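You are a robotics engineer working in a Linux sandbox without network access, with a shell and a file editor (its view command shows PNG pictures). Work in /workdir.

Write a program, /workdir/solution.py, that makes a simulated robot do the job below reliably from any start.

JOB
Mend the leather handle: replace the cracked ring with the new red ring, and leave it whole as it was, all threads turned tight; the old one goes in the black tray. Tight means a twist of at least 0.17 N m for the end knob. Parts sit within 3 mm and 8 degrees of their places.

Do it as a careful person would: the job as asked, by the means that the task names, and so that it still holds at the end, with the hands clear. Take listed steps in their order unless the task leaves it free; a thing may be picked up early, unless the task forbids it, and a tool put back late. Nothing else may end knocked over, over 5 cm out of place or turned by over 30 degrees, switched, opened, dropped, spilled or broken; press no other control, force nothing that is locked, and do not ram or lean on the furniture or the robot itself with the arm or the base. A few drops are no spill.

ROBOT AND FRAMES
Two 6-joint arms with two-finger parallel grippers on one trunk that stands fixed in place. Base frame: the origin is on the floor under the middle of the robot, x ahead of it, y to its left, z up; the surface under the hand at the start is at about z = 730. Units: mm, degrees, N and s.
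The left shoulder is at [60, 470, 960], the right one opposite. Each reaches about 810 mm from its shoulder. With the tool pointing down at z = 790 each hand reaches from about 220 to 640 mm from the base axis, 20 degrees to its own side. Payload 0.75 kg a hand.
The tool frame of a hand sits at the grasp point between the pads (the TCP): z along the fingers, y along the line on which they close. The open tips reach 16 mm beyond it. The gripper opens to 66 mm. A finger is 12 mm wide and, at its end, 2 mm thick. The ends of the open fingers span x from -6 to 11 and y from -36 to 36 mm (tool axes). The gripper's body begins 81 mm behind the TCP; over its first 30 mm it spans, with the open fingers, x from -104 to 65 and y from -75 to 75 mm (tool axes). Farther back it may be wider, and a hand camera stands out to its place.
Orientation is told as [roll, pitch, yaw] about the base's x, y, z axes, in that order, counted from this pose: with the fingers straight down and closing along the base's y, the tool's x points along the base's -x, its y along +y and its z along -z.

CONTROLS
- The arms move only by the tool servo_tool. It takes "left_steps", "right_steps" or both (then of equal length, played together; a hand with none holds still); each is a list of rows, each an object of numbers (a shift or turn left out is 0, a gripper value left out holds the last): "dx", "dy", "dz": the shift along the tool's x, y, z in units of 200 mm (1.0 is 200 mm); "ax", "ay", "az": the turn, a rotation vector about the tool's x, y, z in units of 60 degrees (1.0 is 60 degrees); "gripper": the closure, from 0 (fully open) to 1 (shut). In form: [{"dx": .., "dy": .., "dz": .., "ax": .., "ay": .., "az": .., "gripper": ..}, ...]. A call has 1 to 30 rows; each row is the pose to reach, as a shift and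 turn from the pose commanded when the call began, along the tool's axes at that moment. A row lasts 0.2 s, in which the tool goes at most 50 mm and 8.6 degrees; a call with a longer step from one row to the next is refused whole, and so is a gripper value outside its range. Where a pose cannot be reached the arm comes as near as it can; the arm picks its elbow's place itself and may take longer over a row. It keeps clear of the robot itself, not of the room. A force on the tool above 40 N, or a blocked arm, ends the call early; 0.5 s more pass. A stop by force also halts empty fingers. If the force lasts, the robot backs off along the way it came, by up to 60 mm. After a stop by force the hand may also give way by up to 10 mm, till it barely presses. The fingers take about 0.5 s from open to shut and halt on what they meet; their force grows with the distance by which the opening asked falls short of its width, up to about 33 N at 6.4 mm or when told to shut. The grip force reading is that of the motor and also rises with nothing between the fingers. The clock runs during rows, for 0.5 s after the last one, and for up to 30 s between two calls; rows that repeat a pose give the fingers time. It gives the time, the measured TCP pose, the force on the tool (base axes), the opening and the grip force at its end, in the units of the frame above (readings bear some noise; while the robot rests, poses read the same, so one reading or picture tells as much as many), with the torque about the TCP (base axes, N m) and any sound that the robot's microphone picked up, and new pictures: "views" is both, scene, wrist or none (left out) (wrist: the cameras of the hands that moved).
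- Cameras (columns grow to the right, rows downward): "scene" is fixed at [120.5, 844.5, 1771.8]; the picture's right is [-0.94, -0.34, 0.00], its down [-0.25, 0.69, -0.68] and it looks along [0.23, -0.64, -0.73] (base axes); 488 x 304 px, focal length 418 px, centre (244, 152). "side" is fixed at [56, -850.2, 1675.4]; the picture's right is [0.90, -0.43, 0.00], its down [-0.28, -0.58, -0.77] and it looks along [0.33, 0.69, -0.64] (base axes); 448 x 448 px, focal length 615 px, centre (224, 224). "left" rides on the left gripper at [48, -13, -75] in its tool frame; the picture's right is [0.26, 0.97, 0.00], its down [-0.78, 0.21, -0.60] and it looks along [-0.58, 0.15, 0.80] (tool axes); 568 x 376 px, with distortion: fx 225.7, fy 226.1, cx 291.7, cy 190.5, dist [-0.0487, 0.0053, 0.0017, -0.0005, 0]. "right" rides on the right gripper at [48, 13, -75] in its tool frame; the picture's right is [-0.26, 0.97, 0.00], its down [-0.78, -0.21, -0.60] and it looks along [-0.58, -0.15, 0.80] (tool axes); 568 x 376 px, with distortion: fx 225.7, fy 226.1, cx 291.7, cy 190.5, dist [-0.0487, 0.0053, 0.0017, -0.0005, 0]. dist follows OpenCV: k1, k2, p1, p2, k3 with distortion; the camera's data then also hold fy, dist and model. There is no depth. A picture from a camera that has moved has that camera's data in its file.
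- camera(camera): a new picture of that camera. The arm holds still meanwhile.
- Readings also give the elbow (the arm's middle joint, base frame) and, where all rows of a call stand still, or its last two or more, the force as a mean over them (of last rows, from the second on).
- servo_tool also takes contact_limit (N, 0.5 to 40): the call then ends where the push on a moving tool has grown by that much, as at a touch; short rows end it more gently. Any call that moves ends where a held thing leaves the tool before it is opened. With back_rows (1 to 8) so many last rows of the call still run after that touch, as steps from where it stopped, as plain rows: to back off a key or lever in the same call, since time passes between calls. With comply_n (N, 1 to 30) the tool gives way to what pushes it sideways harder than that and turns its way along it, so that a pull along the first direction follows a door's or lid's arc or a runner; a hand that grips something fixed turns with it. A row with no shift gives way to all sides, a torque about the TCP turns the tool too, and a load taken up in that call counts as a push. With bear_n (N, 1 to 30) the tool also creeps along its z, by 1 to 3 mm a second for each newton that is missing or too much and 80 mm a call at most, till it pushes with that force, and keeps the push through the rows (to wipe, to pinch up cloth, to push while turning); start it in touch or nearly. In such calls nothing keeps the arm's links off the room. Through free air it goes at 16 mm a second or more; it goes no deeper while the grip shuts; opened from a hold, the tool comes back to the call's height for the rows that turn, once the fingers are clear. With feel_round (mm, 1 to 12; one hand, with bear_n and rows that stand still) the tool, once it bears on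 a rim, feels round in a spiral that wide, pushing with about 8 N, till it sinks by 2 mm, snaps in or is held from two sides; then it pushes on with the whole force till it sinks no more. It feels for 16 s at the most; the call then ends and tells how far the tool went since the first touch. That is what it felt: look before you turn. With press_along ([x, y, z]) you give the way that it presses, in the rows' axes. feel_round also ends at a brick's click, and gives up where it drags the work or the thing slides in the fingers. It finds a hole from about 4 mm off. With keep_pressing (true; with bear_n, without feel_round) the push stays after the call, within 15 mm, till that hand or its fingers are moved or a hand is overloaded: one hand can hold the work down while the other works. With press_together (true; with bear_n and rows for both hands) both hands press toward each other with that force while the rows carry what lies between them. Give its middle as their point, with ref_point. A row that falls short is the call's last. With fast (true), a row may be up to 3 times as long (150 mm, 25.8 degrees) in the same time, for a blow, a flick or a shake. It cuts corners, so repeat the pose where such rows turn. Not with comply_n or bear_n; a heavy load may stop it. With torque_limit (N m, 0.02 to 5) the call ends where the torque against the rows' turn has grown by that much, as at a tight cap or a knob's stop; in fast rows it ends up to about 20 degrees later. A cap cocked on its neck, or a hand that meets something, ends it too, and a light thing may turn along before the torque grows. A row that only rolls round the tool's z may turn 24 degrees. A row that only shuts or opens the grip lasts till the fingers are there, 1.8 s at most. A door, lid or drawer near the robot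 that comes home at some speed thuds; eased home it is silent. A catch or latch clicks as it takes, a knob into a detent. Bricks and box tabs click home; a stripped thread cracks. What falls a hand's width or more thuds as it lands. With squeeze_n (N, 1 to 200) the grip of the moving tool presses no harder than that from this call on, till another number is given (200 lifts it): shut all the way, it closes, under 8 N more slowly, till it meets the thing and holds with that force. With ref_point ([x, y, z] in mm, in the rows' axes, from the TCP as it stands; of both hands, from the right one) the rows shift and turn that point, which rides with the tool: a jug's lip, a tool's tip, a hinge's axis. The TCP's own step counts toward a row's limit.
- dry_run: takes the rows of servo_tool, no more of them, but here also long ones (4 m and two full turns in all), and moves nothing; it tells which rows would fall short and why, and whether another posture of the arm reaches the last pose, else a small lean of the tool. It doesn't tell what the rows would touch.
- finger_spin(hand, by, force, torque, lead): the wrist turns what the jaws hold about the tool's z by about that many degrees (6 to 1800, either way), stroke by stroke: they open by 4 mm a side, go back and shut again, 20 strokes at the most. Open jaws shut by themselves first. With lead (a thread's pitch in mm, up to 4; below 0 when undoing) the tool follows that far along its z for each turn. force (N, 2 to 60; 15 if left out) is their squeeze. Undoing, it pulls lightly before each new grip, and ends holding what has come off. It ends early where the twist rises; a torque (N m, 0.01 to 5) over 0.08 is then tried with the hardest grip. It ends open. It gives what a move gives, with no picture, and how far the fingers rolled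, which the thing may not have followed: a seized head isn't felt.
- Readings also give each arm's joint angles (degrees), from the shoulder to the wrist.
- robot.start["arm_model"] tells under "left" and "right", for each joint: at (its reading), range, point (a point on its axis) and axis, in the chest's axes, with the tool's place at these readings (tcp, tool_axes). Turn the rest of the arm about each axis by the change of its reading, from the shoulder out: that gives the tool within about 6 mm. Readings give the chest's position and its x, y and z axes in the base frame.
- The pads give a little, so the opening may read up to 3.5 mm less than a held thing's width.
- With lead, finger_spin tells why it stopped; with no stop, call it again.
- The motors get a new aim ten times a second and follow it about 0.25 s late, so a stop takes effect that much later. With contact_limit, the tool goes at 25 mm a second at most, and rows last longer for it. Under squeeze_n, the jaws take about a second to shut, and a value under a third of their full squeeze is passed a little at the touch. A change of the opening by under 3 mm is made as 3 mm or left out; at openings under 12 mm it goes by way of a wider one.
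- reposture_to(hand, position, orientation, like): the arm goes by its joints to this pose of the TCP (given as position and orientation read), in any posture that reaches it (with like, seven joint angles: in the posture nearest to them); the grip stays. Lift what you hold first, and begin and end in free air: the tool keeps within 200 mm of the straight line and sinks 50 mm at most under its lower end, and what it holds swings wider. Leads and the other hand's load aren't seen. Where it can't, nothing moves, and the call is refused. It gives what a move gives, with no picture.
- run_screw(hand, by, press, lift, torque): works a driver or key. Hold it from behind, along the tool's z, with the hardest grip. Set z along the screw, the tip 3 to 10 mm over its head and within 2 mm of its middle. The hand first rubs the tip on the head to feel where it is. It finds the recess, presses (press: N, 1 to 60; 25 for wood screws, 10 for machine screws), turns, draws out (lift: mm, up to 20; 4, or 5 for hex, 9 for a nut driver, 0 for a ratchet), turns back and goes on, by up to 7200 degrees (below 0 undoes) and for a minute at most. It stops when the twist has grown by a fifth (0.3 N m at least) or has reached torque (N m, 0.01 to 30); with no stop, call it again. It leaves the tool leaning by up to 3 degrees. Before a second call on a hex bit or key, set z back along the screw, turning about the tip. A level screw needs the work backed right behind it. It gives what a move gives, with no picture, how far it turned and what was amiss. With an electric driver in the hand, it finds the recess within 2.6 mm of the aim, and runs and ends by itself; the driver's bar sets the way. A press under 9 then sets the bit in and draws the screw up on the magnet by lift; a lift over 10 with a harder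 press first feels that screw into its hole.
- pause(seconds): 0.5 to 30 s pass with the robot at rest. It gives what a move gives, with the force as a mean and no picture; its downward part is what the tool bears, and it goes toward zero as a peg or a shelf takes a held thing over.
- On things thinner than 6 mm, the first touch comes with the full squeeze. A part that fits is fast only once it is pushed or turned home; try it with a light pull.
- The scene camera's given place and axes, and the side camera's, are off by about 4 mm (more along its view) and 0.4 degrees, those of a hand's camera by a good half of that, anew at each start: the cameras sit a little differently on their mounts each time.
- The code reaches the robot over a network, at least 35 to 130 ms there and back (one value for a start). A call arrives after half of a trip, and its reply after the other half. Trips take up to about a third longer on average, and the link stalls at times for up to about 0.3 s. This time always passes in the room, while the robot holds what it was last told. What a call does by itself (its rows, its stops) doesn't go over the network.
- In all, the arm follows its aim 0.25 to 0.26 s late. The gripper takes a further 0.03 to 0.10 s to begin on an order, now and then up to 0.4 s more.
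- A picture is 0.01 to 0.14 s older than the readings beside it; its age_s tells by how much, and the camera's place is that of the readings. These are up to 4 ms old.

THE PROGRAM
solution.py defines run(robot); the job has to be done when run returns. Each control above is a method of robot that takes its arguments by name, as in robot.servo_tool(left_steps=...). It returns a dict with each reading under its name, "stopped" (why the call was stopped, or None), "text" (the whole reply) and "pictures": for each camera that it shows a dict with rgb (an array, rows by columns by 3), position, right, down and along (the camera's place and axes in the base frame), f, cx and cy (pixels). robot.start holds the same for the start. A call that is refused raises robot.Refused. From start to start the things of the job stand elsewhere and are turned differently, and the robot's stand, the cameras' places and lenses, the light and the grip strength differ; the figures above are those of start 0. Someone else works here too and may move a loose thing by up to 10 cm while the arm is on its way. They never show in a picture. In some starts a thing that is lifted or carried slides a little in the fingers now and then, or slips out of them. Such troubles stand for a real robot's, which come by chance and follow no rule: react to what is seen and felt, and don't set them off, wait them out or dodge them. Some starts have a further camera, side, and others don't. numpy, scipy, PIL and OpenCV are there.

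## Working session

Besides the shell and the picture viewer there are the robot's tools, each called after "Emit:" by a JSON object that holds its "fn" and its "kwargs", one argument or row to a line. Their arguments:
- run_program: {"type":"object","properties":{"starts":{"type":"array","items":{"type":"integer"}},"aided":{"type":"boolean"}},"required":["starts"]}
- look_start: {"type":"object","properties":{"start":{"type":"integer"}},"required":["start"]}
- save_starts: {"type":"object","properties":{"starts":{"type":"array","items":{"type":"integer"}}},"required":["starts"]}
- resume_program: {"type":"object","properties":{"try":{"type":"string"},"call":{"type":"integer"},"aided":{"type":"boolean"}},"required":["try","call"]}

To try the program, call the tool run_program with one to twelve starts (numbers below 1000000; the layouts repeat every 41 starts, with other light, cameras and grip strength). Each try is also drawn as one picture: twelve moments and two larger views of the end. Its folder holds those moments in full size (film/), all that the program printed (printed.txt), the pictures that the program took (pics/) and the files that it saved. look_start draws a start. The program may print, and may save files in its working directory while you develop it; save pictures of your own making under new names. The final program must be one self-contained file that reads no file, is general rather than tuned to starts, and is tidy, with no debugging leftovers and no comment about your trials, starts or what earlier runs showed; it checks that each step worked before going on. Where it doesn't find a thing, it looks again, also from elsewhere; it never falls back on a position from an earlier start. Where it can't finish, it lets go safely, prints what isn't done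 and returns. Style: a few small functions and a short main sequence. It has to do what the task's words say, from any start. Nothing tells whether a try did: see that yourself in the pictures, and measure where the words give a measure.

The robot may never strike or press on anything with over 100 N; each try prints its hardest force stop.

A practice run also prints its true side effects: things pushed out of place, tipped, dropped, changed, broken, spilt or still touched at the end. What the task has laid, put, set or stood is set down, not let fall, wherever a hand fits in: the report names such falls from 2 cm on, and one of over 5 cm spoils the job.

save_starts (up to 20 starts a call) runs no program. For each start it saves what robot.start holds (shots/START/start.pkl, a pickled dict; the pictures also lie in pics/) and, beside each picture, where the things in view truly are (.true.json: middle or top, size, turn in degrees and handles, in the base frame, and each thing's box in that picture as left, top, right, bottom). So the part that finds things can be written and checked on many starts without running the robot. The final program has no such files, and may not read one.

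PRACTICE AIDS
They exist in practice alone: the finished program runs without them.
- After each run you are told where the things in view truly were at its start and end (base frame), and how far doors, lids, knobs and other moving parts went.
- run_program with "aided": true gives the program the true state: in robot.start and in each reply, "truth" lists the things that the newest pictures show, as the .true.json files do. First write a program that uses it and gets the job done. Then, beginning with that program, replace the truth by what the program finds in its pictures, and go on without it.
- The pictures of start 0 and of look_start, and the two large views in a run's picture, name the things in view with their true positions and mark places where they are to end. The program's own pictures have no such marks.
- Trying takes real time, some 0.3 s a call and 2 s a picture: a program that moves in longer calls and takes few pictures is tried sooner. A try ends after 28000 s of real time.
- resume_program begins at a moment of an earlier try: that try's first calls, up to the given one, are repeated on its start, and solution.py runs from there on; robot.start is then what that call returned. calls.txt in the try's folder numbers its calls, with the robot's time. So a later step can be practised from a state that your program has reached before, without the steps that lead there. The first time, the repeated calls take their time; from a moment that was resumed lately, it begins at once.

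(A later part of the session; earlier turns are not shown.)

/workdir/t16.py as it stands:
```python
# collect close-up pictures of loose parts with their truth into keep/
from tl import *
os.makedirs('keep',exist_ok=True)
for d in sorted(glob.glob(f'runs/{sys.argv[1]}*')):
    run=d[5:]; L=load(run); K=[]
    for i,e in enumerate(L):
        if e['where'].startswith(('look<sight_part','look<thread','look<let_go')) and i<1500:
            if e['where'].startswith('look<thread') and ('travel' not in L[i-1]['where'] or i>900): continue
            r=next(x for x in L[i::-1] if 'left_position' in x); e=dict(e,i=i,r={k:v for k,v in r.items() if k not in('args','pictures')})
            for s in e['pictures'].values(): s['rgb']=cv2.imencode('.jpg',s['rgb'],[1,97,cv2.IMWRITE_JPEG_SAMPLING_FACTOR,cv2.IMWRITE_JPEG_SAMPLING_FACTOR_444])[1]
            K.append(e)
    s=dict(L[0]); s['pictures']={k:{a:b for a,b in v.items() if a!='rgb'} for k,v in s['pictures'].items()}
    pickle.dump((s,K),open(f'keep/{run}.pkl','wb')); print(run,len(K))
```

Emit:
{"fn": "run_program", "kwargs": {
  "starts": [12,33,7],
  "aided": true
}}

```text
start 12: the program ran to its end; ended at 894 s after 370 calls; force stops 3, the hardest at 59 N; side effects: none; picture: runs/020_start12/film.png
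truly, at the start (base frame, mm): handle vice middle [491.0, 78.0, 825.0], turned -92.0 degrees; brown ring middle [490.0, 78.0, 801.0], turned -92.0 degrees; cream ring middle [490.0, 78.0, 815.0], turned -92.0 degrees; red ring middle [480.0, 333.0, 741.0], turned -82.0 degrees; cream ring middle [490.0, 78.0, 843.0], turned -92.0 degrees; green ring middle [490.0, 78.0, 857.0], turned -92.0 degrees; cream ring middle [490.0, 78.0, 871.0], turned -92.0 degrees; brown ring middle [490.0, 78.0, 885.0], turned -92.0 degrees; ferrule middle [490.0, 78.0, 897.0], turned -92.0 degrees; strap lug middle [489.0, 68.0, 906.0], turned -92.0 degrees; end knob middle [490.0, 78.0, 921.0], turned -92.0 degrees; cracked ring middle [490.0, 78.0, 829.0], turned -92.0 degrees; black tray top [476.0, -240.0, 734.0], turned -97.0 degrees; black tray middle [476.0, -240.0, 737.0], turned -97.0 degrees
truly, at the end (base frame, mm): handle vice middle [489.0, 77.0, 825.0], turned -94.0 degrees; brown ring middle [488.0, 77.0, 801.0], turned -94.0 degrees; cream ring middle [488.0, 77.0, 815.0], turned -94.0 degrees; red ring middle [480.0, 333.0, 741.0], turned -82.0 degrees; cream ring middle [488.0, 77.0, 843.0], turned -94.0 degrees; green ring middle [488.0, 77.0, 856.0], turned -94.0 degrees; cream ring middle [488.0, 77.0, 870.0], turned -94.0 degrees; brown ring middle [488.0, 77.0, 884.0], turned -94.0 degrees; ferrule middle [488.0, 77.0, 896.0], turned -94.0 degrees; strap lug middle [488.0, 66.0, 905.0], turned -94.0 degrees; end knob middle [666.0, 187.0, 741.0], turned -73.0 degrees; cracked ring middle [488.0, 77.0, 829.0], turned -94.0 degrees; black tray top [476.0, -240.0, 734.0], turned -97.0 degrees; spares tray middle [480.0, 333.0, 737.0], turned -82.0 degrees
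unscrew the knob: a part slipped out of the fingers
unscrew the knob: the knob was not found
unscrew the knob: the left arm fell short of its goal
unscrew the knob: the knob was not found
unscrew the knob: the left arm fell short of its goal
unscrew the knob: the knob was not found
unscrew the knob: the left arm fell short of its goal

start 33: the program ran to its end; ended at 1979 s after 1020 calls; force stops 0; side effects: none; picture: runs/020_start33/film.png
truly, at the start (base frame, mm): handle vice middle [521.0, 210.0, 825.0], turned -87.0 degrees; brown ring middle [520.0, 210.0, 801.0], turned -87.0 degrees; cream ring middle [520.0, 210.0, 815.0], turned -87.0 degrees; red ring middle [528.0, 507.0, 741.0], turned -110.0 degrees; cream ring middle [520.0, 210.0, 843.0], turned -87.0 degrees; green ring middle [520.0, 210.0, 857.0], turned -87.0 degrees; cream ring middle [520.0, 210.0, 871.0], turned -87.0 degrees; brown ring middle [520.0, 210.0, 885.0], turned -87.0 degrees; ferrule middle [520.0, 210.0, 897.0], turned -87.0 degrees; strap lug middle [521.0, 199.0, 906.0], turned -87.0 degrees; end knob middle [520.0, 210.0, 921.0], turned -87.0 degrees; cracked ring middle [520.0, 210.0, 829.0], turned -87.0 degrees; black tray top [553.0, -88.0, 734.0], turned -88.0 degrees; black tray middle [553.0, -88.0, 737.0], turned -88.0 degrees
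truly, at the end (base frame, mm): handle vice middle [520.0, 210.0, 825.0], turned -87.0 degrees; brown ring middle [519.0, 210.0, 801.0], turned -87.0 degrees; cream ring middle [519.0, 210.0, 815.0], turned -87.0 degrees; red ring middle [526.0, 505.0, 741.0], turned -112.0 degrees; cream ring middle [518.0, 210.0, 843.0], turned -87.0 degrees; green ring middle [518.0, 210.0, 857.0], turned -87.0 degrees; cream ring middle [518.0, 210.0, 871.0], turned -87.0 degrees; brown ring middle [594.0, 406.0, 737.0], turned -98.0 degrees; ferrule middle [491.0, 343.0, 735.0], turned -23.0 degrees; strap lug middle [540.0, 387.0, 734.0], turned -18.0 degrees; end knob middle [454.0, 407.0, 741.0], turned -63.0 degrees; cracked ring middle [519.0, 210.0, 829.0], turned -87.0 degrees; black tray top [553.0, -88.0, 734.0], turned -88.0 degrees; spares tray middle [527.0, 507.0, 737.0], turned -111.0 degrees; leaflet middle [812.0, 215.0, 863.0], turned -92.0 degrees
unscrew the knob: a part slipped out of the fingers
take off the brown ring: a part slipped out of the fingers
take off the brown ring: the brown ring was not found

start 7: the program ran to its end; ended at 2537 s after 1333 calls; force stops 0; side effects: none; picture: runs/020_start7/film.png
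truly, at the start (base frame, mm): handle vice middle [443.0, 122.0, 825.0], turned -85.0 degrees; brown ring middle [442.0, 122.0, 801.0], turned -85.0 degrees; cream ring middle [442.0, 122.0, 815.0], turned -85.0 degrees; red ring middle [370.0, 391.0, 741.0], turned -86.0 degrees; cream ring middle [442.0, 122.0, 843.0], turned -85.0 degrees; green ring middle [442.0, 122.0, 857.0], turned -85.0 degrees; cream ring middle [442.0, 122.0, 871.0], turned -85.0 degrees; brown ring middle [442.0, 122.0, 885.0], turned -85.0 degrees; ferrule middle [442.0, 122.0, 897.0], turned -85.0 degrees; strap lug middle [443.0, 112.0, 906.0], turned -85.0 degrees; end knob middle [442.0, 122.0, 921.0], turned -85.0 degrees; cracked ring middle [442.0, 122.0, 829.0], turned -85.0 degrees; black tray top [374.0, -199.0, 734.0], turned -90.0 degrees; spares tray middle [370.0, 391.0, 737.0], turned -86.0 degrees; black tray middle [374.0, -199.0, 737.0], turned -90.0 degrees; leaflet middle [717.0, 128.0, 863.0], turned -83.0 degrees
truly, at the end (base frame, mm): handle vice middle [442.0, 122.0, 825.0], turned -86.0 degrees; brown ring middle [441.0, 122.0, 801.0], turned -86.0 degrees; cream ring middle [441.0, 122.0, 815.0], turned -86.0 degrees; red ring middle [370.0, 391.0, 741.0], turned -86.0 degrees; cream ring middle [441.0, 122.0, 843.0], turned -86.0 degrees; green ring middle [441.0, 122.0, 857.0], turned -86.0 degrees; cream ring middle [442.0, 122.0, 871.0], turned -86.0 degrees; brown ring middle [383.0, 272.0, 737.0], turned -3.0 degrees; ferrule middle [461.0, 392.0, 735.0], turned 83.0 degrees; strap lug middle [476.0, 278.0, 734.0], turned -16.0 degrees; end knob middle [472.0, 340.0, 741.0], turned 138.0 degrees; cracked ring middle [441.0, 122.0, 829.0], turned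 -86.0 degrees; black tray top [374.0, -199.0, 734.0], turned -90.0 degrees; spares tray middle [370.0, 391.0, 737.0], turned -86.0 degrees; leaflet middle [717.0, 128.0, 863.0], turned -83.0 degrees
trials the lug: the lug is not where it was set down
trials the lug: the lug is not where it was set down
tumble the lug: the left arm fell short of its goal
tumble the lug: the left arm fell short of its goal
tumble the lug: the left arm fell short of its goal
tumble the lug: the left arm fell short of its goal
tumble the lug: the left arm fell short of its goal
tumble the lug: the left arm fell short of its goal
tumble the lug: the left arm fell short of its goal
```

```bash
cd /workdir; python3 t16.py 020; grep -h TRIAL runs/020_start33/notes.txt runs/020_start7/notes.txt | tr -s ' ' | sed 's/\[ /[/g; s/TRIAL //' | cut -c1-110
```

```text
020_start12 26
020_start33 54
020_start7 57
[157] knob (1.8, 0) 0 [-0.9 0.2 -4.4] DIRECT
[169] knob (1.8, 0) 1 [-1. 0.1 -4.5] DIRECT
[182] knob (1.8, 0) 2 [-1.3 0.2 0.3] [-0.6 0. -4.1] [-0.7 0.1 -4.2] OK
[194] knob (1.8, 0) 3 [-0.9 -1.2 0.8] [-1.4 0.1 -4.5] [-1.1 0.3 -4.1] OK
[204] knob (-2.2, 0) 0 [2. 0.1 -4.2] DIRECT
[217] knob (-2.2, 0) 1 [2.6 -0. -4.3] DIRECT
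[231] knob (-2.2, 0) 2 [0.9 -3. 0.9] [1.9 -0.4 -4. ] [1.9 -0.3 -4.1] OK
[242] knob (-2.2, 0) 3 [2.8 -0. -2.6] DIRECT
[253] knob (0.5, 2) 0 [-0. -2.1 -4.2] DIRECT
[265] knob (0.5, 2) 1 [-1.4 1.2 0.8] [-0.2 -2.3 -4.2] [-0.3 -2.1 -4.1] OK
[279] knob (0.5, 2) 2 [0.3 0.5 1. ] [0.3 -2. -4.2] [0.6 -1.8 -4.1] OK
[292] knob (0.5, 2) 3 [1.7 0.6 0.3] [0.2 -2. -4.8] [0.2 -2. -4.9] OK
[306] knob (0, -2) 0 [-0.2 0.5 0.2] [-0.7 -1.3 0.3] [-0.6 -0.7 0.3] FAIL
[314] knob (0, -2) 1 [0.6 1.9 -4.7] DIRECT
[331] knob (0, -2) 2 [1.7 -0.1 0.8] [1.1 1.2 -0.7] [1.4 2. -4.8] OK
[344] knob (0, -2) 3 [0.6 -0.5 0.7] [-0.8 0.7 0.5] [-0.4 1. 0.6] FAIL
[455] lug (1.8, 0) 0 [0.6 0. -1. ] [-0.3 -0.1 -2.6] [-1.4 -0. -8.2] OK
[463] lug (1.8, 0) 1 [-0.7 0.1 -7.5] DIRECT
[470] lug (1.8, 0) 2 [-0.1 0.1 -5.5] DIRECT
[480] lug (1.8, 0) 3 [-0.1 -0.8 -6.6] DIRECT
[486] lug (-2.2, 0) 0 [2.5 0.2 -5.3] DIRECT
[501] lug (-2.2, 0) 1 [0.4 1.4 -2.9] [-1.1 0.4 -3.1] [1. 0.6 -3.2] FAIL
[517] lug (-2.2, 0) 2 [4.1 -1.3 -2.8] [-0.9 -0.3 -3. ] [2.2 -0.2 -2.6] FAIL
[532] lug (-2.2, 0) 3 [2.5 -1. -3.4] [-0.9 1.4 -3.2] [-1.3 1.2 -3.1] FAIL
[540] lug (0.5, 2) 0 [0.8 -0.3 -9.4] DIRECT
[547] lug (0.5, 2) 1 [1.4 -0.5 -8.7] DIRECT
[555] lug (0.5, 2) 2 [2.2 -0.6 -4. ] DIRECT
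[560] lug (0.5, 2) 3 [0.8 -0.6 -7.9] DIRECT
[572] lug (0, -2) 0 [4.5 0.8 -3. ] [-0.6 0. -2.5] [3.9 0.8 -3. ] FAIL
[583] lug (0, -2) 1 [4.3 -1.8 -3.2] [-0.4 1.3 -3.1] [2.2 2.2 -8.7] OK
[600] lug (0, -2) 2 [4.2 0.8 -3.3] [0.8 -0.2 -3.3] [2. -0.5 -2.7] FAIL
[610] lug (0, -2) 3 [2.5 -0.3 -3.9] [1.9 3. -4.9] [3.2 3.2 -11.8] OK
[751] brown ring (1.8, 0) 0 [1.5 -1.4 0.8] [-1.3 -0.4 0.3] [-2. 0.2 0.4] FAIL
[767] brown ring (1.8, 0) 1 [1.4 0. 1.1] [0.1 0.1 0.4] [1.7 0.4 0.9] FAIL
[781] brown ring (1.8, 0) 2 [1. 0.3 0. ] [-1.7 0.7 -3.5] [-1.7 0.7 -10. ] OK
[794] brown ring (1.8, 0) 3 [-0.5 -0.4 -0.2] [-1.1 -0. -6. ] [-1.1 0.4 -9.4] OK
[803] brown ring (-2.2, 0) 0 [1.9 -0.5 -7.1] DIRECT
[811] brown ring (-2.2, 0) 1 [1.6 0.2 -5.8] DIRECT
[823] brown ring (-2.2, 0) 2 [-1. -0.7 -1.2] [1.4 0.4 -3.2] [2.5 -0.2 -10.1] OK
[836] brown ring (-2.2, 0) 3 [0.2 0.8 -1.5] [0.8 -0.1 -6.8] [1.4 -0. -13.3] OK
[851] brown ring (0.5, 2) 0 [0.1 0.6 -1.6] [1. -0.2 0. ] [1.5 -0.2 -1.7] FAIL
[860] brown ring (0.5, 2) 1 [0.1 -1.5 -8.7] DIRECT
[874] brown ring (0.5, 2) 2 [0.5 0.4 -1.3] [-1. -0.6 -1.7] [-1.2 -1.2 -1.7] FAIL
[889] brown ring (0.5, 2) 3 [0. 1.2 -1.4] [-0.9 -1.5 -6.3] [0.4 -1.5 -12.3] OK
[903] brown ring (0, -2) 0 [-0.6 -0.7 -1.6] [0. 1. -1.7] [0.4 1.6 -9.1] OK
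[916] brown ring (0, -2) 1 [1.4 0.2 -1.6] [0.7 0.4 -1.8] [0.6 0.8 -1.8] FAIL
[930] brown ring (0, -2) 2 [0.1 2. -2.6] [-0.6 1.3 -1.9] [-0.5 1.7 -9.9] OK
[943] brown ring (0, -2) 3 [0.7 0.6 -1.5] [-0.1 0.9 -2. ] [0.9 1.7 -12.3] OK
[128] knob (1.8, 0) 0 [-0.2 0.1 0.7] [0.7 -0.1 -1.7] [0.8 0.5 -4.4] OK
[142] knob (1.8, 0) 1 [-1. -0.3 2.2] [-1.1 0.3 -4.4] [-1.1 0.3 -4.3] OK
[155] knob (1.8, 0) 2 [-1.1 0.2 -4.2] DIRECT
[166] knob (1.8, 0) 3 [-1.5 0.3 -4.5] DIRECT
[177] knob (-2.2, 0) 0 [-1.8 0.9 0.7] [1.2 -0.1 0.4] [2.6 0.4 -4.8] OK
[189] knob (-2.2, 0) 1 [3. -0. -2.8] DIRECT
[205] knob (-2.2, 0) 2 [-3. -0.6 1.4] [1.7 0. -1.2] [2.4 0.3 -2.9] OK
[221] knob (-2.2, 0) 3 [-2.1 -0.6 0.7] [2.4 -0.2 -4.3] [2. -0.2 -4. ] OK
[235] knob (0.5, 2) 0 [-4.4 -0.5 1.5] [0.4 0.5 0.6] [0.4 -1.5 -3.9] OK
[253] knob (0.5, 2) 1 [3.7 0.5 2.2] [1.4 -1.4 -1.7] [1.4 -2.1 -4.2] OK
[269] knob (0.5, 2) 2 [-1.1 1.6 2.1] [-0.1 -1.5 -4.4] [0.4 -1.6 -3.6] OK
[282] knob (0.5, 2) 3 [-1.9 0.2 0.9] [-0. -1.7 -4.4] [0.2 -1.5 -4.3] OK
[295] knob (0, -2) 0 [0.1 0.4 1. ] [1. 0.4 0.6] [-1.6 0.5 1.7] FAIL
[309] knob (0, -2) 1 [-2.6 0. 0.7] [0.3 -1. 0.7] [-1.5 -0.7 0.9] FAIL
[323] knob (0, -2) 2 [-2.2 -0.3 1.3] [-0.2 2.1 -0.4] [0.4 2.2 -1.8] FAIL
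[337] knob (0, -2) 3 [0.8 2.3 -4.5] DIRECT
[491] lug (1.8, 0) 0 [-0.6 -0.9 1.3] [0.2 0.9 0. ] [0.3 0.5 2.5] FAIL
[501] lug (1.8, 0) 1 [1. 1. -1.4] [-1.8 0.5 -3.4] [-2. 0.5 -9.9] OK
[512] lug (1.8, 0) 2 [1.4 2.7 -1.2] [-0.6 1. -3.8] [-1. 1.1 -11. ] OK
[517] lug (1.8, 0) 3 [-0.5 0.4 -9.5] DIRECT
[523] lug (-2.2, 0) 0 [2.3 -0.4 -8.8] DIRECT
[534] lug (-2.2, 0) 1 [1.2 1.2 -1.7] [-0.1 1.4 -2. ] [-0.1 0.8 -2. ] FAIL
[546] lug (-2.2, 0) 2 [-0.1 -0.8 -1.8] [2.1 -0.3 -2.5] [2.7 -0.7 -9.3] OK
[561] lug (-2.2, 0) 3 [0.9 2.6 -1.7] [2.6 -0.2 -6.6] [2.6 -0.2 -15.8] OK
[572] lug (0.5, 2) 0 [1.2 1.9 -1.7] [-0.3 1.7 -1.7] [0.6 2.6 -1.2] FAIL
[584] lug (0.5, 2) 1 [0.6 1.8 -1. ] [0.7 -0.7 -2.3] [0.9 -1.1 -11.4] OK
[596] lug (0.5, 2) 2 [1.1 2.2 -1.6] [0.5 1.9 -2. ] [2.1 2.8 -1.6] FAIL
[608] lug (0.5, 2) 3 [-0.4 0.2 -0.6] [-1.5 2.4 -2.4] [0.2 6.1 -1.7] FAIL
[613] lug (0, -2) 0 [0.7 1.3 -8.8] DIRECT
[622] lug (0, -2) 1 [0.9 1.2 -7.2] DIRECT
[631] lug (0, -2) 2 [0.9 1.3 -8. ] DIRECT
[640] lug (0, -2) 3 [0.9 1.3 -4.6] DIRECT
[682] lug (1.8, 0) 0 [-1.6 -1.3 0.1] [-1.5 0.2 -1. ] [-2.2 -0. -8.7] OK
[694] lug (1.8, 0) 1 [-0.8 -0.3 -1. ] [-1.4 0.5 -3.4] [-1.8 0.5 -9.8] OK
[705] lug (1.8, 0) 2 [-0.5 0.4 -6.5] DIRECT
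[718] lug (1.8, 0) 3 [1.9 0.6 -0.9] [-1.9 0.4 -6.8] [-2.1 0.7 -13.4] OK
[729] lug (-2.2, 0) 0 [1. -0.1 -1.4] [0.8 0.2 -1.6] [2.6 -0.2 -8.5] OK
[740] lug (-2.2, 0) 1 [1.6 3. 0.7] [2.7 -0.2 -3.6] [2.9 1. -10.2] OK
[752] lug (-2.2, 0) 2 [1. 0.3 -1.6] [-1. 1. -1.7] [-0.3 0.8 -1.5] FAIL
[763] lug (-2.2, 0) 3 [1.7 1.2 -1.5] [2.4 0.4 -4.9] [3.4 1. -10.6] OK
[769] lug (0.5, 2) 0 [0.4 -1.2 -6.2] DIRECT
[779] lug (0.5, 2) 1 [0.5 2.1 -1.5] [0.4 -1. -4.2] [0.5 -0.9 -12.4] OK
[790] lug (0.5, 2) 2 [0.5 -0.1 -1.6] [-0.5 1.2 -1.7] [0.8 3.3 -1.3] FAIL
[802] lug (0.5, 2) 3 [1.1 3.2 -1.7] [-0.9 1.9 -1.7] [0.5 3.7 -1.6] FAIL
[808] lug (0, -2) 0 [1.3 1.7 -8.2] DIRECT
[814] lug (0, -2) 1 [0.9 1.5 -7.2] DIRECT
[828] lug (0, -2) 2 [0.7 1.7 -2. ] [-1.4 1.9 -2. ] [0.5 2. -7.8] OK
[835] lug (0, -2) 3 [0.9 1.4 -6.8] DIRECT
[872] lug (1.8, 0) 0 [-1.7 0.2 -9.2] DIRECT
[881] lug (1.8, 0) 1 [-1.6 -0.2 -10. ] DIRECT
[892] lug (1.8, 0) 2 [-1.3 -2.6 1.9] [-1.6 0.2 -2.7] [-1.9 -0. -10.4] OK
[904] lug (1.8, 0) 3 [-1.2 0.3 -6.4] DIRECT
[914] lug (-2.2, 0) 0 [1. 0.3 -8. ] DIRECT
[927] lug (-2.2, 0) 1 [-0.5 0.6 -0.8] [1.4 -0.8 -3.8] [1.5 -0.7 -10.5] OK
[932] lug (-2.2, 0) 2 [1.8 0.7 -8.8] DIRECT
[942] lug (-2.2, 0) 3 [-0.3 1.5 -0.6] [1.1 -0.2 -7.6] [1.4 0.1 -14.3] OK
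[955] lug (0.5, 2) 0 [-1.4 -1.2 -0.3] [0.1 -0.3 -0.7] [-0.2 -0.2 -0.5] FAIL
[970] lug (0.5, 2) 1 [-0.8 -1.7 -9. ] DIRECT
[980] lug (0.5, 2) 2 [1.1 3. -0.9] [-0.4 -1.1 -3.1] [-0. -1.5 -12.1] OK
[990] lug (0.5, 2) 3 [-1. 0. -0.8] [-0.7 -1.2 -7. ] [-0.1 -1.1 -13.9] OK
[997] lug (0, -2) 0 [0.2 1.5 -10.3] DIRECT
[1005] lug (0, -2) 1 [0.3 1.3 -7.5] DIRECT
[1013] lug (0, -2) 2 [-0.5 1.4 -5.6] DIRECT
[1019] lug (0, -2) 3 [-0.1 1.4 -8.3] DIRECT
[1071] brown ring (1.8, 0) 0 [-0.1 0.2 0. ] [1.9 -0.1 0.5] [3.4 0.1 -0.1] FAIL
[1083] brown ring (1.8, 0) 1 [0.3 0.9 0.9] [-1.2 -0.2 -3.4] [-1.4 -0.3 -9.1] OK
[1089] brown ring (1.8, 0) 2 [0.2 0.3 -6.9] DIRECT
[1103] brown ring (1.8, 0) 3 [0.1 0.2 1.5] [-0.6 0.4 -7.4] [-0.7 0.2 -15.8] OK
[1118] brown ring (-2.2, 0) 0 [-1.4 -1.4 1.2] [1.5 0.8 -0.3] [2.9 0.4 -6.5] OK
[1133] brown ring (-2.2, 0) 1 [0.2 0.1 -1.1] [1.6 -0.2 -1.4] [3.7 0.7 -2.4] FAIL
[1139] brown ring (-2.2, 0) 2 [2.3 -0. -7.6] DIRECT
[1147] brown ring (-2.2, 0) 3 [1.5 0.1 -6.2] DIRECT
[1163] brown ring (0.5, 2) 0 [-4. -0. -0.1] [1.3 -0.5 0.5] [-1. -0. -1.2] FAIL
[1178] brown ring (0.5, 2) 1 [-3.2 0.5 -1.1] [0.3 -1.2 -2.5] [0.6 -1.5 -11.7] OK
[1192] brown ring (0.5, 2) 2 [-0. -0.7 -0.4] [1. -0.3 -1.6] [1.2 0. -0.5] FAIL
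[1203] brown ring (0.5, 2) 3 [0.7 -0.4 -1.3] [-0.8 -2.1 -6.7] [-1.1 -2.2 -15.7] OK
[1220] brown ring (0, -2) 0 [0. 1. -1.1] [1. 0.9 -1.5] [0.8 1.7 0.3] FAIL
[1232] brown ring (0, -2) 1 [-1. 0.1 -0.8] [0.2 0.2 -1.4] [-1.1 -0.3 0.1] FAIL
[1241] brown ring (0, -2) 2 [0.2 1.3 -8.5] DIRECT
[1249] brown ring (0, -2) 3 [-0.1 1.4 -10.7] DIRECT
```

```bash
cd /workdir && n=$(grep -n TROUBLE runs/020_start12/notes.txt | head -1 | cut -d: -f1); sed -n "$((n-8)),$((n+32))p" runs/020_start12/notes.txt | cut -c1-190; python3 tl.py 020_start12 170 370 | grep -E "stopped|reach" | cut -c1-230
```

```text
[154] wind 100 1992 -0.07 -0.09 [-4.3, 3.8, 0.0] 
[158] clasp knob 21.9 [-2.5  0.6 -3. ]
[159] wind 100 2092 0.02 -0.06 [-2.8, 4.0, -0.4] 
[164] clasp knob 21.4 [-2.6  0.5 -2.4]
[165] wind 100 2192 -0.04 -0.04 [-2.4, 3.3, -0.6] 
[166] pull 10.6 -2.0
[167] pull 10.5 -2.2
[168] pull 11.2 -2.4
[171] TROUBLE a part slipped out of the fingers
[175] sight vice 0.87 0.86 [-2.4 -0.4  0. ] [ 0.  0. -2.]
[175] STEP unscrew ['knob'] 328.7
[178] clasp knob 11.9 [-3.9 -0.9 -4. ]
[186] leads knob [(0.46, [670.0, 172.0]), (0.41, [666.0, 168.0]), (0.12, [692.0, 168.0]), (0.12, [434.0, 22.0]), (0.1, [194.0, 222.0]), (0.1, [202.0, 104.0])]
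[188] ways [np.float64(0.31), np.float64(0.55), np.float64(0.33), np.float64(0.37)]
[188] knob shows 0.41 0.01 [-0.21, -0.07] [454.9  44.7 757.4] 90
[191] ways [np.float64(0.49), np.float64(0.56)]
[191] knob shows 0.54 0.01 [0.04, 0.03] [191.8 233.2 741.8] 90
[202] leads knob [(0.31, [524.0, 58.0]), (0.16, [454.0, -206.0]), (0.15, [204.0, -132.0]), (0.14, [512.0, -216.0]), (0.13, [200.0, -256.0]), (0.12, [486.0, -212.0])]
[205] ways [np.float64(0.48), np.float64(0.51), np.float64(0.48), np.float64(0.52)]
[205] knob shows 0.47 0.04 [0.01, -0.05] [ 471.7 -200.4  756.1] 90
[207] ways [np.float64(0.4), np.float64(0.41), np.float64(0.4), np.float64(0.44)]
[207] knob shows 0.28 -0.27 [-0.0, -0.11] [ 500.  -220.7  750.2] 90
[207] TROUBLE the knob was not found
[212] sight vice 0.79 0.78 [-3.1 -0.8  0. ] [ 0.  0. -1.]
[212] STEP unscrew ['knob'] 430.9
[215] clasp knob 11.9 [-3.1 -0.8 -3.1]
[223] leads knob [(0.48, [668.0, 172.0]), (0.44, [666.0, 170.0]), (0.14, [434.0, 22.0]), (0.12, [180.0, 230.0]), (0.11, [202.0, 106.0]), (0.1, [442.0, 120.0])]
[225] ways [np.float64(0.38), np.float64(0.54), np.float64(0.33), np.float64(0.38)]
[225] knob shows 0.4 -0.01 [-0.11, -0.03] [454.6  44.4 757.4] 90
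[227] TROUBLE the left arm fell short of its goal
[229] sight vice 0.88 0.87 [-2.3 -0.7  0. ] [ 0.  0. -2.]
[229] STEP unscrew ['knob'] 474.3
[232] clasp knob 11.9 [-2.8 -0.3 -2.4]
[240] leads knob [(0.49, [668.0, 172.0]), (0.41, [666.0, 170.0]), (0.14, [202.0, 106.0]), (0.13, [434.0, 20.0]), (0.11, [442.0, 122.0]), (0.11, [692.0, 168.0])]
[243] ways [np.float64(0.44), np.float64(0.57)]
[243] knob shows 0.48 0.35 [0.03, 0.04] [195.3 130.5 741.8] 89
[246] ways [np.float64(0.3), np.float64(0.47), np.float64(0.32), np.float64(0.43)]
[246] knob shows 0.35 -0.09 [-0.0, -0.0] [453.4  45.4 757.4] 90
[248] ways [np.float64(0.35), np.float64(0.26), np.float64(0.29), np.float64(0.32)]
[248] knob shows 0.34 -0.09 [-0.12, 0.05] [445.4 124.4 744.6] 0
[251] ways [np.float64(0.49), np.float64(0.57)]
170 l 322 settle<travel<set_down [491.3 189.8 957.5] -50 err [ -1.5 -26.  211.2] F [ 1 -1  1] 0.03 w 11.9 heard: thud stopped in row 11 (left hand): the held thing left the tool; the comma
226 l 468 settle<travel<approach [182.2 228.2 835. ] 8 err [ 0.5 -2.  55.5] F [-2  1  6] 0.03 w 42.2 left hand out of reach, approached as far as the arm can: row 27 (row  stops so far: 1, the hardest at 48 N stopped in row 28 (le
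292 l 663 settle<travel<approach [183.1 229.2 835. ] 8 err [ 1.3  1.  55.4] F [-1  0  5] 0.03 w 42.0 left hand out of reach, approached as far as the arm can: row 15 (row  stops so far: 2, the hardest at 59 N stopped in row 16 (le
369 l 893 settle<travel<approach [182.  229.4 835.1] 8 err [ 0.2 -0.8 55.5] F [-1  1  5] 0.05 w 41.9 left hand out of reach, approached as far as the arm can: row 22 (row  stops so far: 3, the hardest at 59 N stopped in row 23 (le
```

```bash
cd /workdir && cat mk.sh && wc -l p1.py p2.py p3.py dev.py x1.py && cat p1.py
```

```text
if [ "$1" = final ]; then cat p1.py p2.py p3.py | grep -v '# DEV' > solution.py; else cat p1.py p2.py p3.py dev.py > solution.py; fi
python3 - <<'P'
import symtable,builtins,re
src=open('solution.py').read(); top=symtable.symtable(src,'s','exec'); G={s.get_name() for s in top.get_symbols() if s.is_assigned() or s.is_imported() or s.is_namespace()}|set(dir(builtins))
def walk(t):
    for s in t.get_symbols():
        if s.is_global() and s.is_referenced() and s.get_name() not in G: print('UNDEFINED',s.get_name(),'in',t.get_name())
    for c in t.get_children(): walk(c)
walk(top)
for n in sorted(G-set(dir(builtins)))+re.findall(r'    def (\w+)',src):
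    if len(re.findall(r'\b'+n+r'\b',src))<2 and n[:2]!='__': print('unused',n)
exec(src,{})
P
  276 p1.py
  335 p2.py
  717 p3.py
   34 dev.py
   48 x1.py
 1410 total
"""Mend the stacked leather handle: swap the cracked ring for the red one and close it up again."""
from contextlib import suppress

import cv2
import numpy as np
from numpy.linalg import inv, norm
from scipy.ndimage import gaussian_filter1d
from scipy.optimize import least_squares
from scipy.spatial.transform import Rotation


class Trouble(Exception):
    """A step could not be done."""


# ---------------------------------------------------------------- geometry (mm, degrees)

AHEAD, LEFT, UP = np.eye(3)
TABLE = 730.0
CRUISE = TABLE + 222


def turn(vector):
    return cv2.Rodrigues(np.radians(vector))[0]


def angles(matrix):
    return np.degrees(cv2.Rodrigues(np.array(matrix[:3, :3]))[0].ravel())


def frame(place=(0, 0, 0), axes=np.eye(3)):
    pose = np.eye(4)
    pose[:3, :3], pose[:3, 3] = axes, place
    return pose


def posed(place, yaw=0.0, lean=0.0):
    """A pose that faces along yaw, with its top leaning back."""
    return frame(place, turn(yaw * UP) @ turn(-lean * LEFT))


def raised(pose, height):
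    return frame(height * UP) @ pose


def aloft(pose):
    return raised(pose, max(0, CRUISE - pose[2, 3]))


def apply(pose, points):
    return np.asarray(points) @ pose[:3, :3].T + pose[:3, 3]


def heading(vector):
    return np.degrees(np.arctan2(vector[1], vector[0]))


def tilt(pose):
    return np.degrees(np.arccos(np.clip(pose[2, 2], -1, 1)))


def wrap(angle):
    return (angle + 180) % 360 - 180


def squared(axes):
    left, _, right = np.linalg.svd(np.transpose(axes))
    return left @ right


def steps(a, b, shift, swing):
    """How many steps of at most that shift and swing lie between two poses."""
    return max(norm((b - a)[:3, 3]) / shift, norm(angles(b @ inv(a))) / swing)


def between(a, b, share):
    return frame(a[:3, 3] + share * (b - a)[:3, 3], turn(share * angles(b @ inv(a))) @ a[:3, :3])


def ease(count):
    return (1 - np.cos(np.linspace(0, np.pi, int(1.5 * count) + 3)[1:])) / 2


# ---------------------------------------------------------------- arms

JOINTS = [0, 1, 3, 4, 5, 6]
TIPS = frame((3.8, 0, 16), np.diag([-1.0, 1, -1]))  # hand frame in the tool frame: between the tips, z up the fingers
FRICTION = np.array([0.22, 0.72, 0.42, 0.13, 0.03, 0.2])  # how far a moving joint trails its command
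RUN_UP = np.array([0.45, 0.3, 0.4, -0.8, -0.7, 0.6])  # joint travel that takes up the backlash


class Arm:
    """One arm. Its poses are those of the hand frame, corrected by the calibrated joint offsets."""

    def __init__(self, robot, side):
        self.robot, self.side, self.load, self.stopped = robot, side, None, None
        model, shot = robot.start["arm_model"][side], robot.start["pictures"][side]
        chest = frame(robot.start["chest position"], squared(robot.start["chest axes"]))
        self.home = np.array(model["at"])[JOINTS]
        self.points = apply(chest, model["point"])[JOINTS]
        self.axes = [axis / norm(axis) for axis in (model["axis"] @ chest[:3, :3].T)[JOINTS]]
        self.hand = chest @ frame(model["tcp"], squared(model["tool_axes"])) @ TIPS
        self.offset, self.origin = np.zeros(6), np.eye(4)
        self.read(robot.start)
        self.aim = posed(self.pose[:3, 3] + 4 * UP)
        self.sag = self.joints - self.inverse(self.aim, self.joints)
        self.mount = inv(self.pose) @ frame(shot["position"], squared([shot["right"], shot["down"], shot["along"]]))

    def shift(self, vector):
        """Correct where the whole arm is taken to stand."""
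        self.points = self.points + vector
        self.origin, self.hand, self.aim = frame(vector) @ np.array([self.origin, self.hand, self.aim])

    def chain(self, joints):
        pose, points, axes = np.eye(4), [], []
        for point, axis, angle in zip(self.points, self.axes, joints - self.home):
            spin = turn(axis * angle)
            pose = pose @ frame(point - spin @ point, spin)
            points.append(apply(pose, point))
            axes.append(pose[:3, :3] @ axis)
        return pose @ self.hand, np.array(points), np.array(axes)

    def forward(self, joints):
        return self.chain(joints)[0]

    def inverse(self, goal, joints):
        for _ in range(25):
            pose, points, axes = self.chain(joints)
            miss = np.r_[(goal - pose)[:3, 3], 3 * angles(goal @ inv(pose))]
            if np.abs(miss).max() < 0.01:
                return joints
            slope = np.c_[np.radians(np.cross(axes, pose[:3, 3] - points)), 3 * axes]
            step = np.linalg.solve(slope @ slope.T + 1e-3 * np.eye(6), slope @ miss)
            joints = joints + step * min(1, 20 / np.abs(step).max())
        raise Trouble(f"the {self.side} arm cannot reach {goal[:3, 3].round()}")

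    def bearing(self, place):
        return heading(place - self.points[1])

    def reaches(self, pose):
        """Whether the pose keeps elbow and wrist well away from straight and from their stops."""
        bearing = self.bearing(pose[:3, 3])
        if not 200 < norm(apply(pose, (3.8, 0, 216)) - self.points[1]) < 582:
            return False
        try:
            joints = self.inverse(pose, np.array([-bearing, 30, 90, 0, 60, wrap(heading(pose[:3, 0]) - bearing)]))
        except Trouble:
            return False
        return joints[1] < 65 and abs(joints[3]) < 75 and 16 < joints[4] < 118 and abs(joints[5]) < 160

    def read(self, reply):
        self.reply, self.width, self.push = reply, reply[self.side + "_width"], reply[self.side + "_contact_force"][2]
        roll, pitch, yaw = reply[self.side + "_orientation"]
        tool = posed(reply[self.side + "_position"], yaw, -pitch) @ frame(axes=turn(roll * AHEAD) @ TIPS[:3, :3])
        self.joints = self.inverse(self.origin @ tool @ TIPS, np.array(reply[self.side + "_joint angles"])[JOINTS])

    @property
    def pose(self):
        return self.forward(self.joints + self.offset)

    @property
    def yaw(self):
        return heading(self.pose[:3, 0])

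    @property
    def twist(self):
        """The torque about the vertical, reckoned from the wrist alone, which has the least friction."""
        return self.reply[self.side + "_ft_torque"] @ self.forward(self.joints)[:3, 2] / self.pose[2, 2]

    def relax(self):
        """After a call that has left the commanded pose unknown, command the one that holds the arm where it is."""
        self.aim = self.forward(self.joints - self.sag)
        position = (inv(self.origin) @ self.aim @ inv(TIPS))[:3, 3]
        orientation = Rotation.from_matrix(self.aim[:3, :3]).as_euler("xyz", degrees=True)
        with suppress(self.robot.Refused):
            self.read(self.robot.reposture_to(hand=self.side, position=position.tolist(), orientation=orientation.tolist(),
                                              like=list(self.reply[self.side + "_joint angles"])))

    def send(self, aims, width=None, **options):
        """Command the poses row by row, until they are through or a call is stopped."""
        rows, swing, holding = [], 25 if options.get("fast") else 8.4, width is None and self.width > 17
        for a, b in zip([self.aim] + aims, aims):
            rows += [between(a, b, share) for share in np.linspace(0, 1, int(steps(a, b, 48, swing)) + 2)[1:]]
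        for first in range(0, len(rows), 30):
            call, back = [], TIPS @ inv(self.aim)
            for aim in rows[first:first + 30]:
                step = back @ aim @ inv(TIPS)
                values = [*step[:3, 3] / 200, *angles(step) / 60] + ([] if width is None else [1 - width / 66])
                call.append(dict(zip(("dx", "dy", "dz", "ax", "ay", "az", "gripper"), np.round(values, 7).tolist())))
            self.read(self.robot.servo_tool(**{self.side + "_steps": call}, **options))
            self.aim, self.stopped, short = aim, self.reply["stopped"], "out of reach" in self.reply["text"]
            if self.stopped or short or "bear_n" in options:
                self.relax()
            if short:
                raise Trouble(f"the {self.side} arm fell short of its goal")
            if (holding or self.load) and self.width < 17:
                self.load = None
                raise Trouble("a part slipped out of the fingers")
            if self.stopped:
                return

    def play(self, path, free=True, **options):
        """Follow joint angles, leading each joint by its friction. In free air, learn how the joints sag."""
        start, way, aims = self.pose, 0, []
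        for last, joints in zip([self.joints + self.offset] + path, path):
            way = np.clip(0.6 * way + (joints - last) / 0.05, -1, 1)
            command = joints - self.offset - self.sag + FRICTION * way
            aims.append(self.forward(command))
        self.send(aims, **options)
        if free and not self.stopped:
            lag = self.joints - command
            sag = np.where(np.abs(way) == 1, lag + FRICTION * way, np.clip(self.sag, lag - FRICTION, lag + FRICTION))
            self.sag += (sag - self.sag) * min(0.9, 0.45 + steps(start, self.pose, 200, 90))

    def route(self, goals, pace, swing=8.0):
        """Joint angles along straight lines through the goals, turning the way that the wrist allows."""
        marks, path = [], [self.joints + self.offset]
        for pose in [self.pose] + goals:
            bearing = self.bearing(pose[:3, 3])
            marks.append(np.r_[pose[:3, 3], bearing + wrap(heading(pose[:3, 0]) - bearing), np.degrees(np.arcsin(pose[2, 0]))])
        for a, b in zip(marks, marks[1:]):
            for share in ease(max(norm((b - a)[:3]) / pace, norm((b - a)[3:]) / swing)):
                *place, yaw, lean = a + share * (b - a)
                with suppress(Trouble):  # a stretch beyond reach is cut short
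                    path.append(self.inverse(posed(place, yaw, lean), path[-1]))
        return path[1:-1] + [self.inverse(posed(place, yaw, lean), path[-1])]

    def move(self, goal, pace=40.0, swing=8.0, **options):
        self.play(self.route([goal], pace, swing), fast=swing > 8, **options)

    def settle(self, goal, tolerance=1.5, via=(), **options):
        """Come to rest at the goal, always from the same side of each joint's backlash."""
        *path, target = self.route([*via, goal], 44 if via else 25)
        path = [joints - RUN_UP * min(1, 2 / (len(path) - i)) for i, joints in enumerate(path)]
        for _ in range(6):
            self.play(path + [target - RUN_UP * share for share in (1, 0.55, 0.2, 0)], **options)
            if self.stopped:
                raise Trouble(f"the {self.side} hand met something")
            if norm((self.pose - goal)[:3, 3] * (1, 1, 0.7)) < tolerance or self.push > 12:
                return
            path, tolerance = [target - RUN_UP], tolerance * 1.1

    def travel(self, goal, tolerance=4.0, **options):
        """Go to the goal; if it is not close by, pass over the top of the handle."""
        start, via = self.pose, []
        if norm((goal - start)[:2, 3]) > 30 or norm(angles(goal @ inv(start))) > 20:
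            via = [aloft(pose) for pose in (start, goal) if pose[2, 3] < CRUISE - 8]
        self.settle(goal, tolerance, via, **options)

    def press(self, depth):
        """Sink gently by up to that depth; tell whether something stopped the hand."""
        goal = raised(self.pose, -depth)
        for _ in range(4):
            before = self.pose[2, 3]
            self.move(goal, 2.5, free=False, contact_limit=6)
            if not self.stopped or before - self.pose[2, 3] < 1:
                break
        return self.pose[2, 3] > goal[2, 3] + 2

    def feel(self, radius):
        """Bear down lightly and feel round for a hole."""
        down = (TIPS @ inv(self.forward(self.joints)) @ self.forward(self.route([raised(self.pose, -20)], 20)[-1] - self.offset) @ inv(TIPS))[:3, 3]
        self.send([self.aim] * 2, bear_n=5, feel_round=radius, press_along=(down / norm(down)).tolist())

    def rub(self, centre, radius):
        """Spiral round a pose a little too low to be reached, so that what is held sinks in where it can."""
        spiral = np.interp(range(30), (0, 26, 29), (0, radius, 0)) * 1j ** (np.arange(30) / 2)
        self.play([self.inverse(frame((z.real, z.imag, 0)) @ centre, self.joints) for z in spiral], free=False)

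    def grip(self, width):
        """Take any strain off the arm and set the opening."""
        self.load = None
        self.send([self.forward(self.joints - self.sag)] * 2, width)

    def look(self):
        return View(self, self.robot.camera(camera=self.side)["pictures"][self.side])
```

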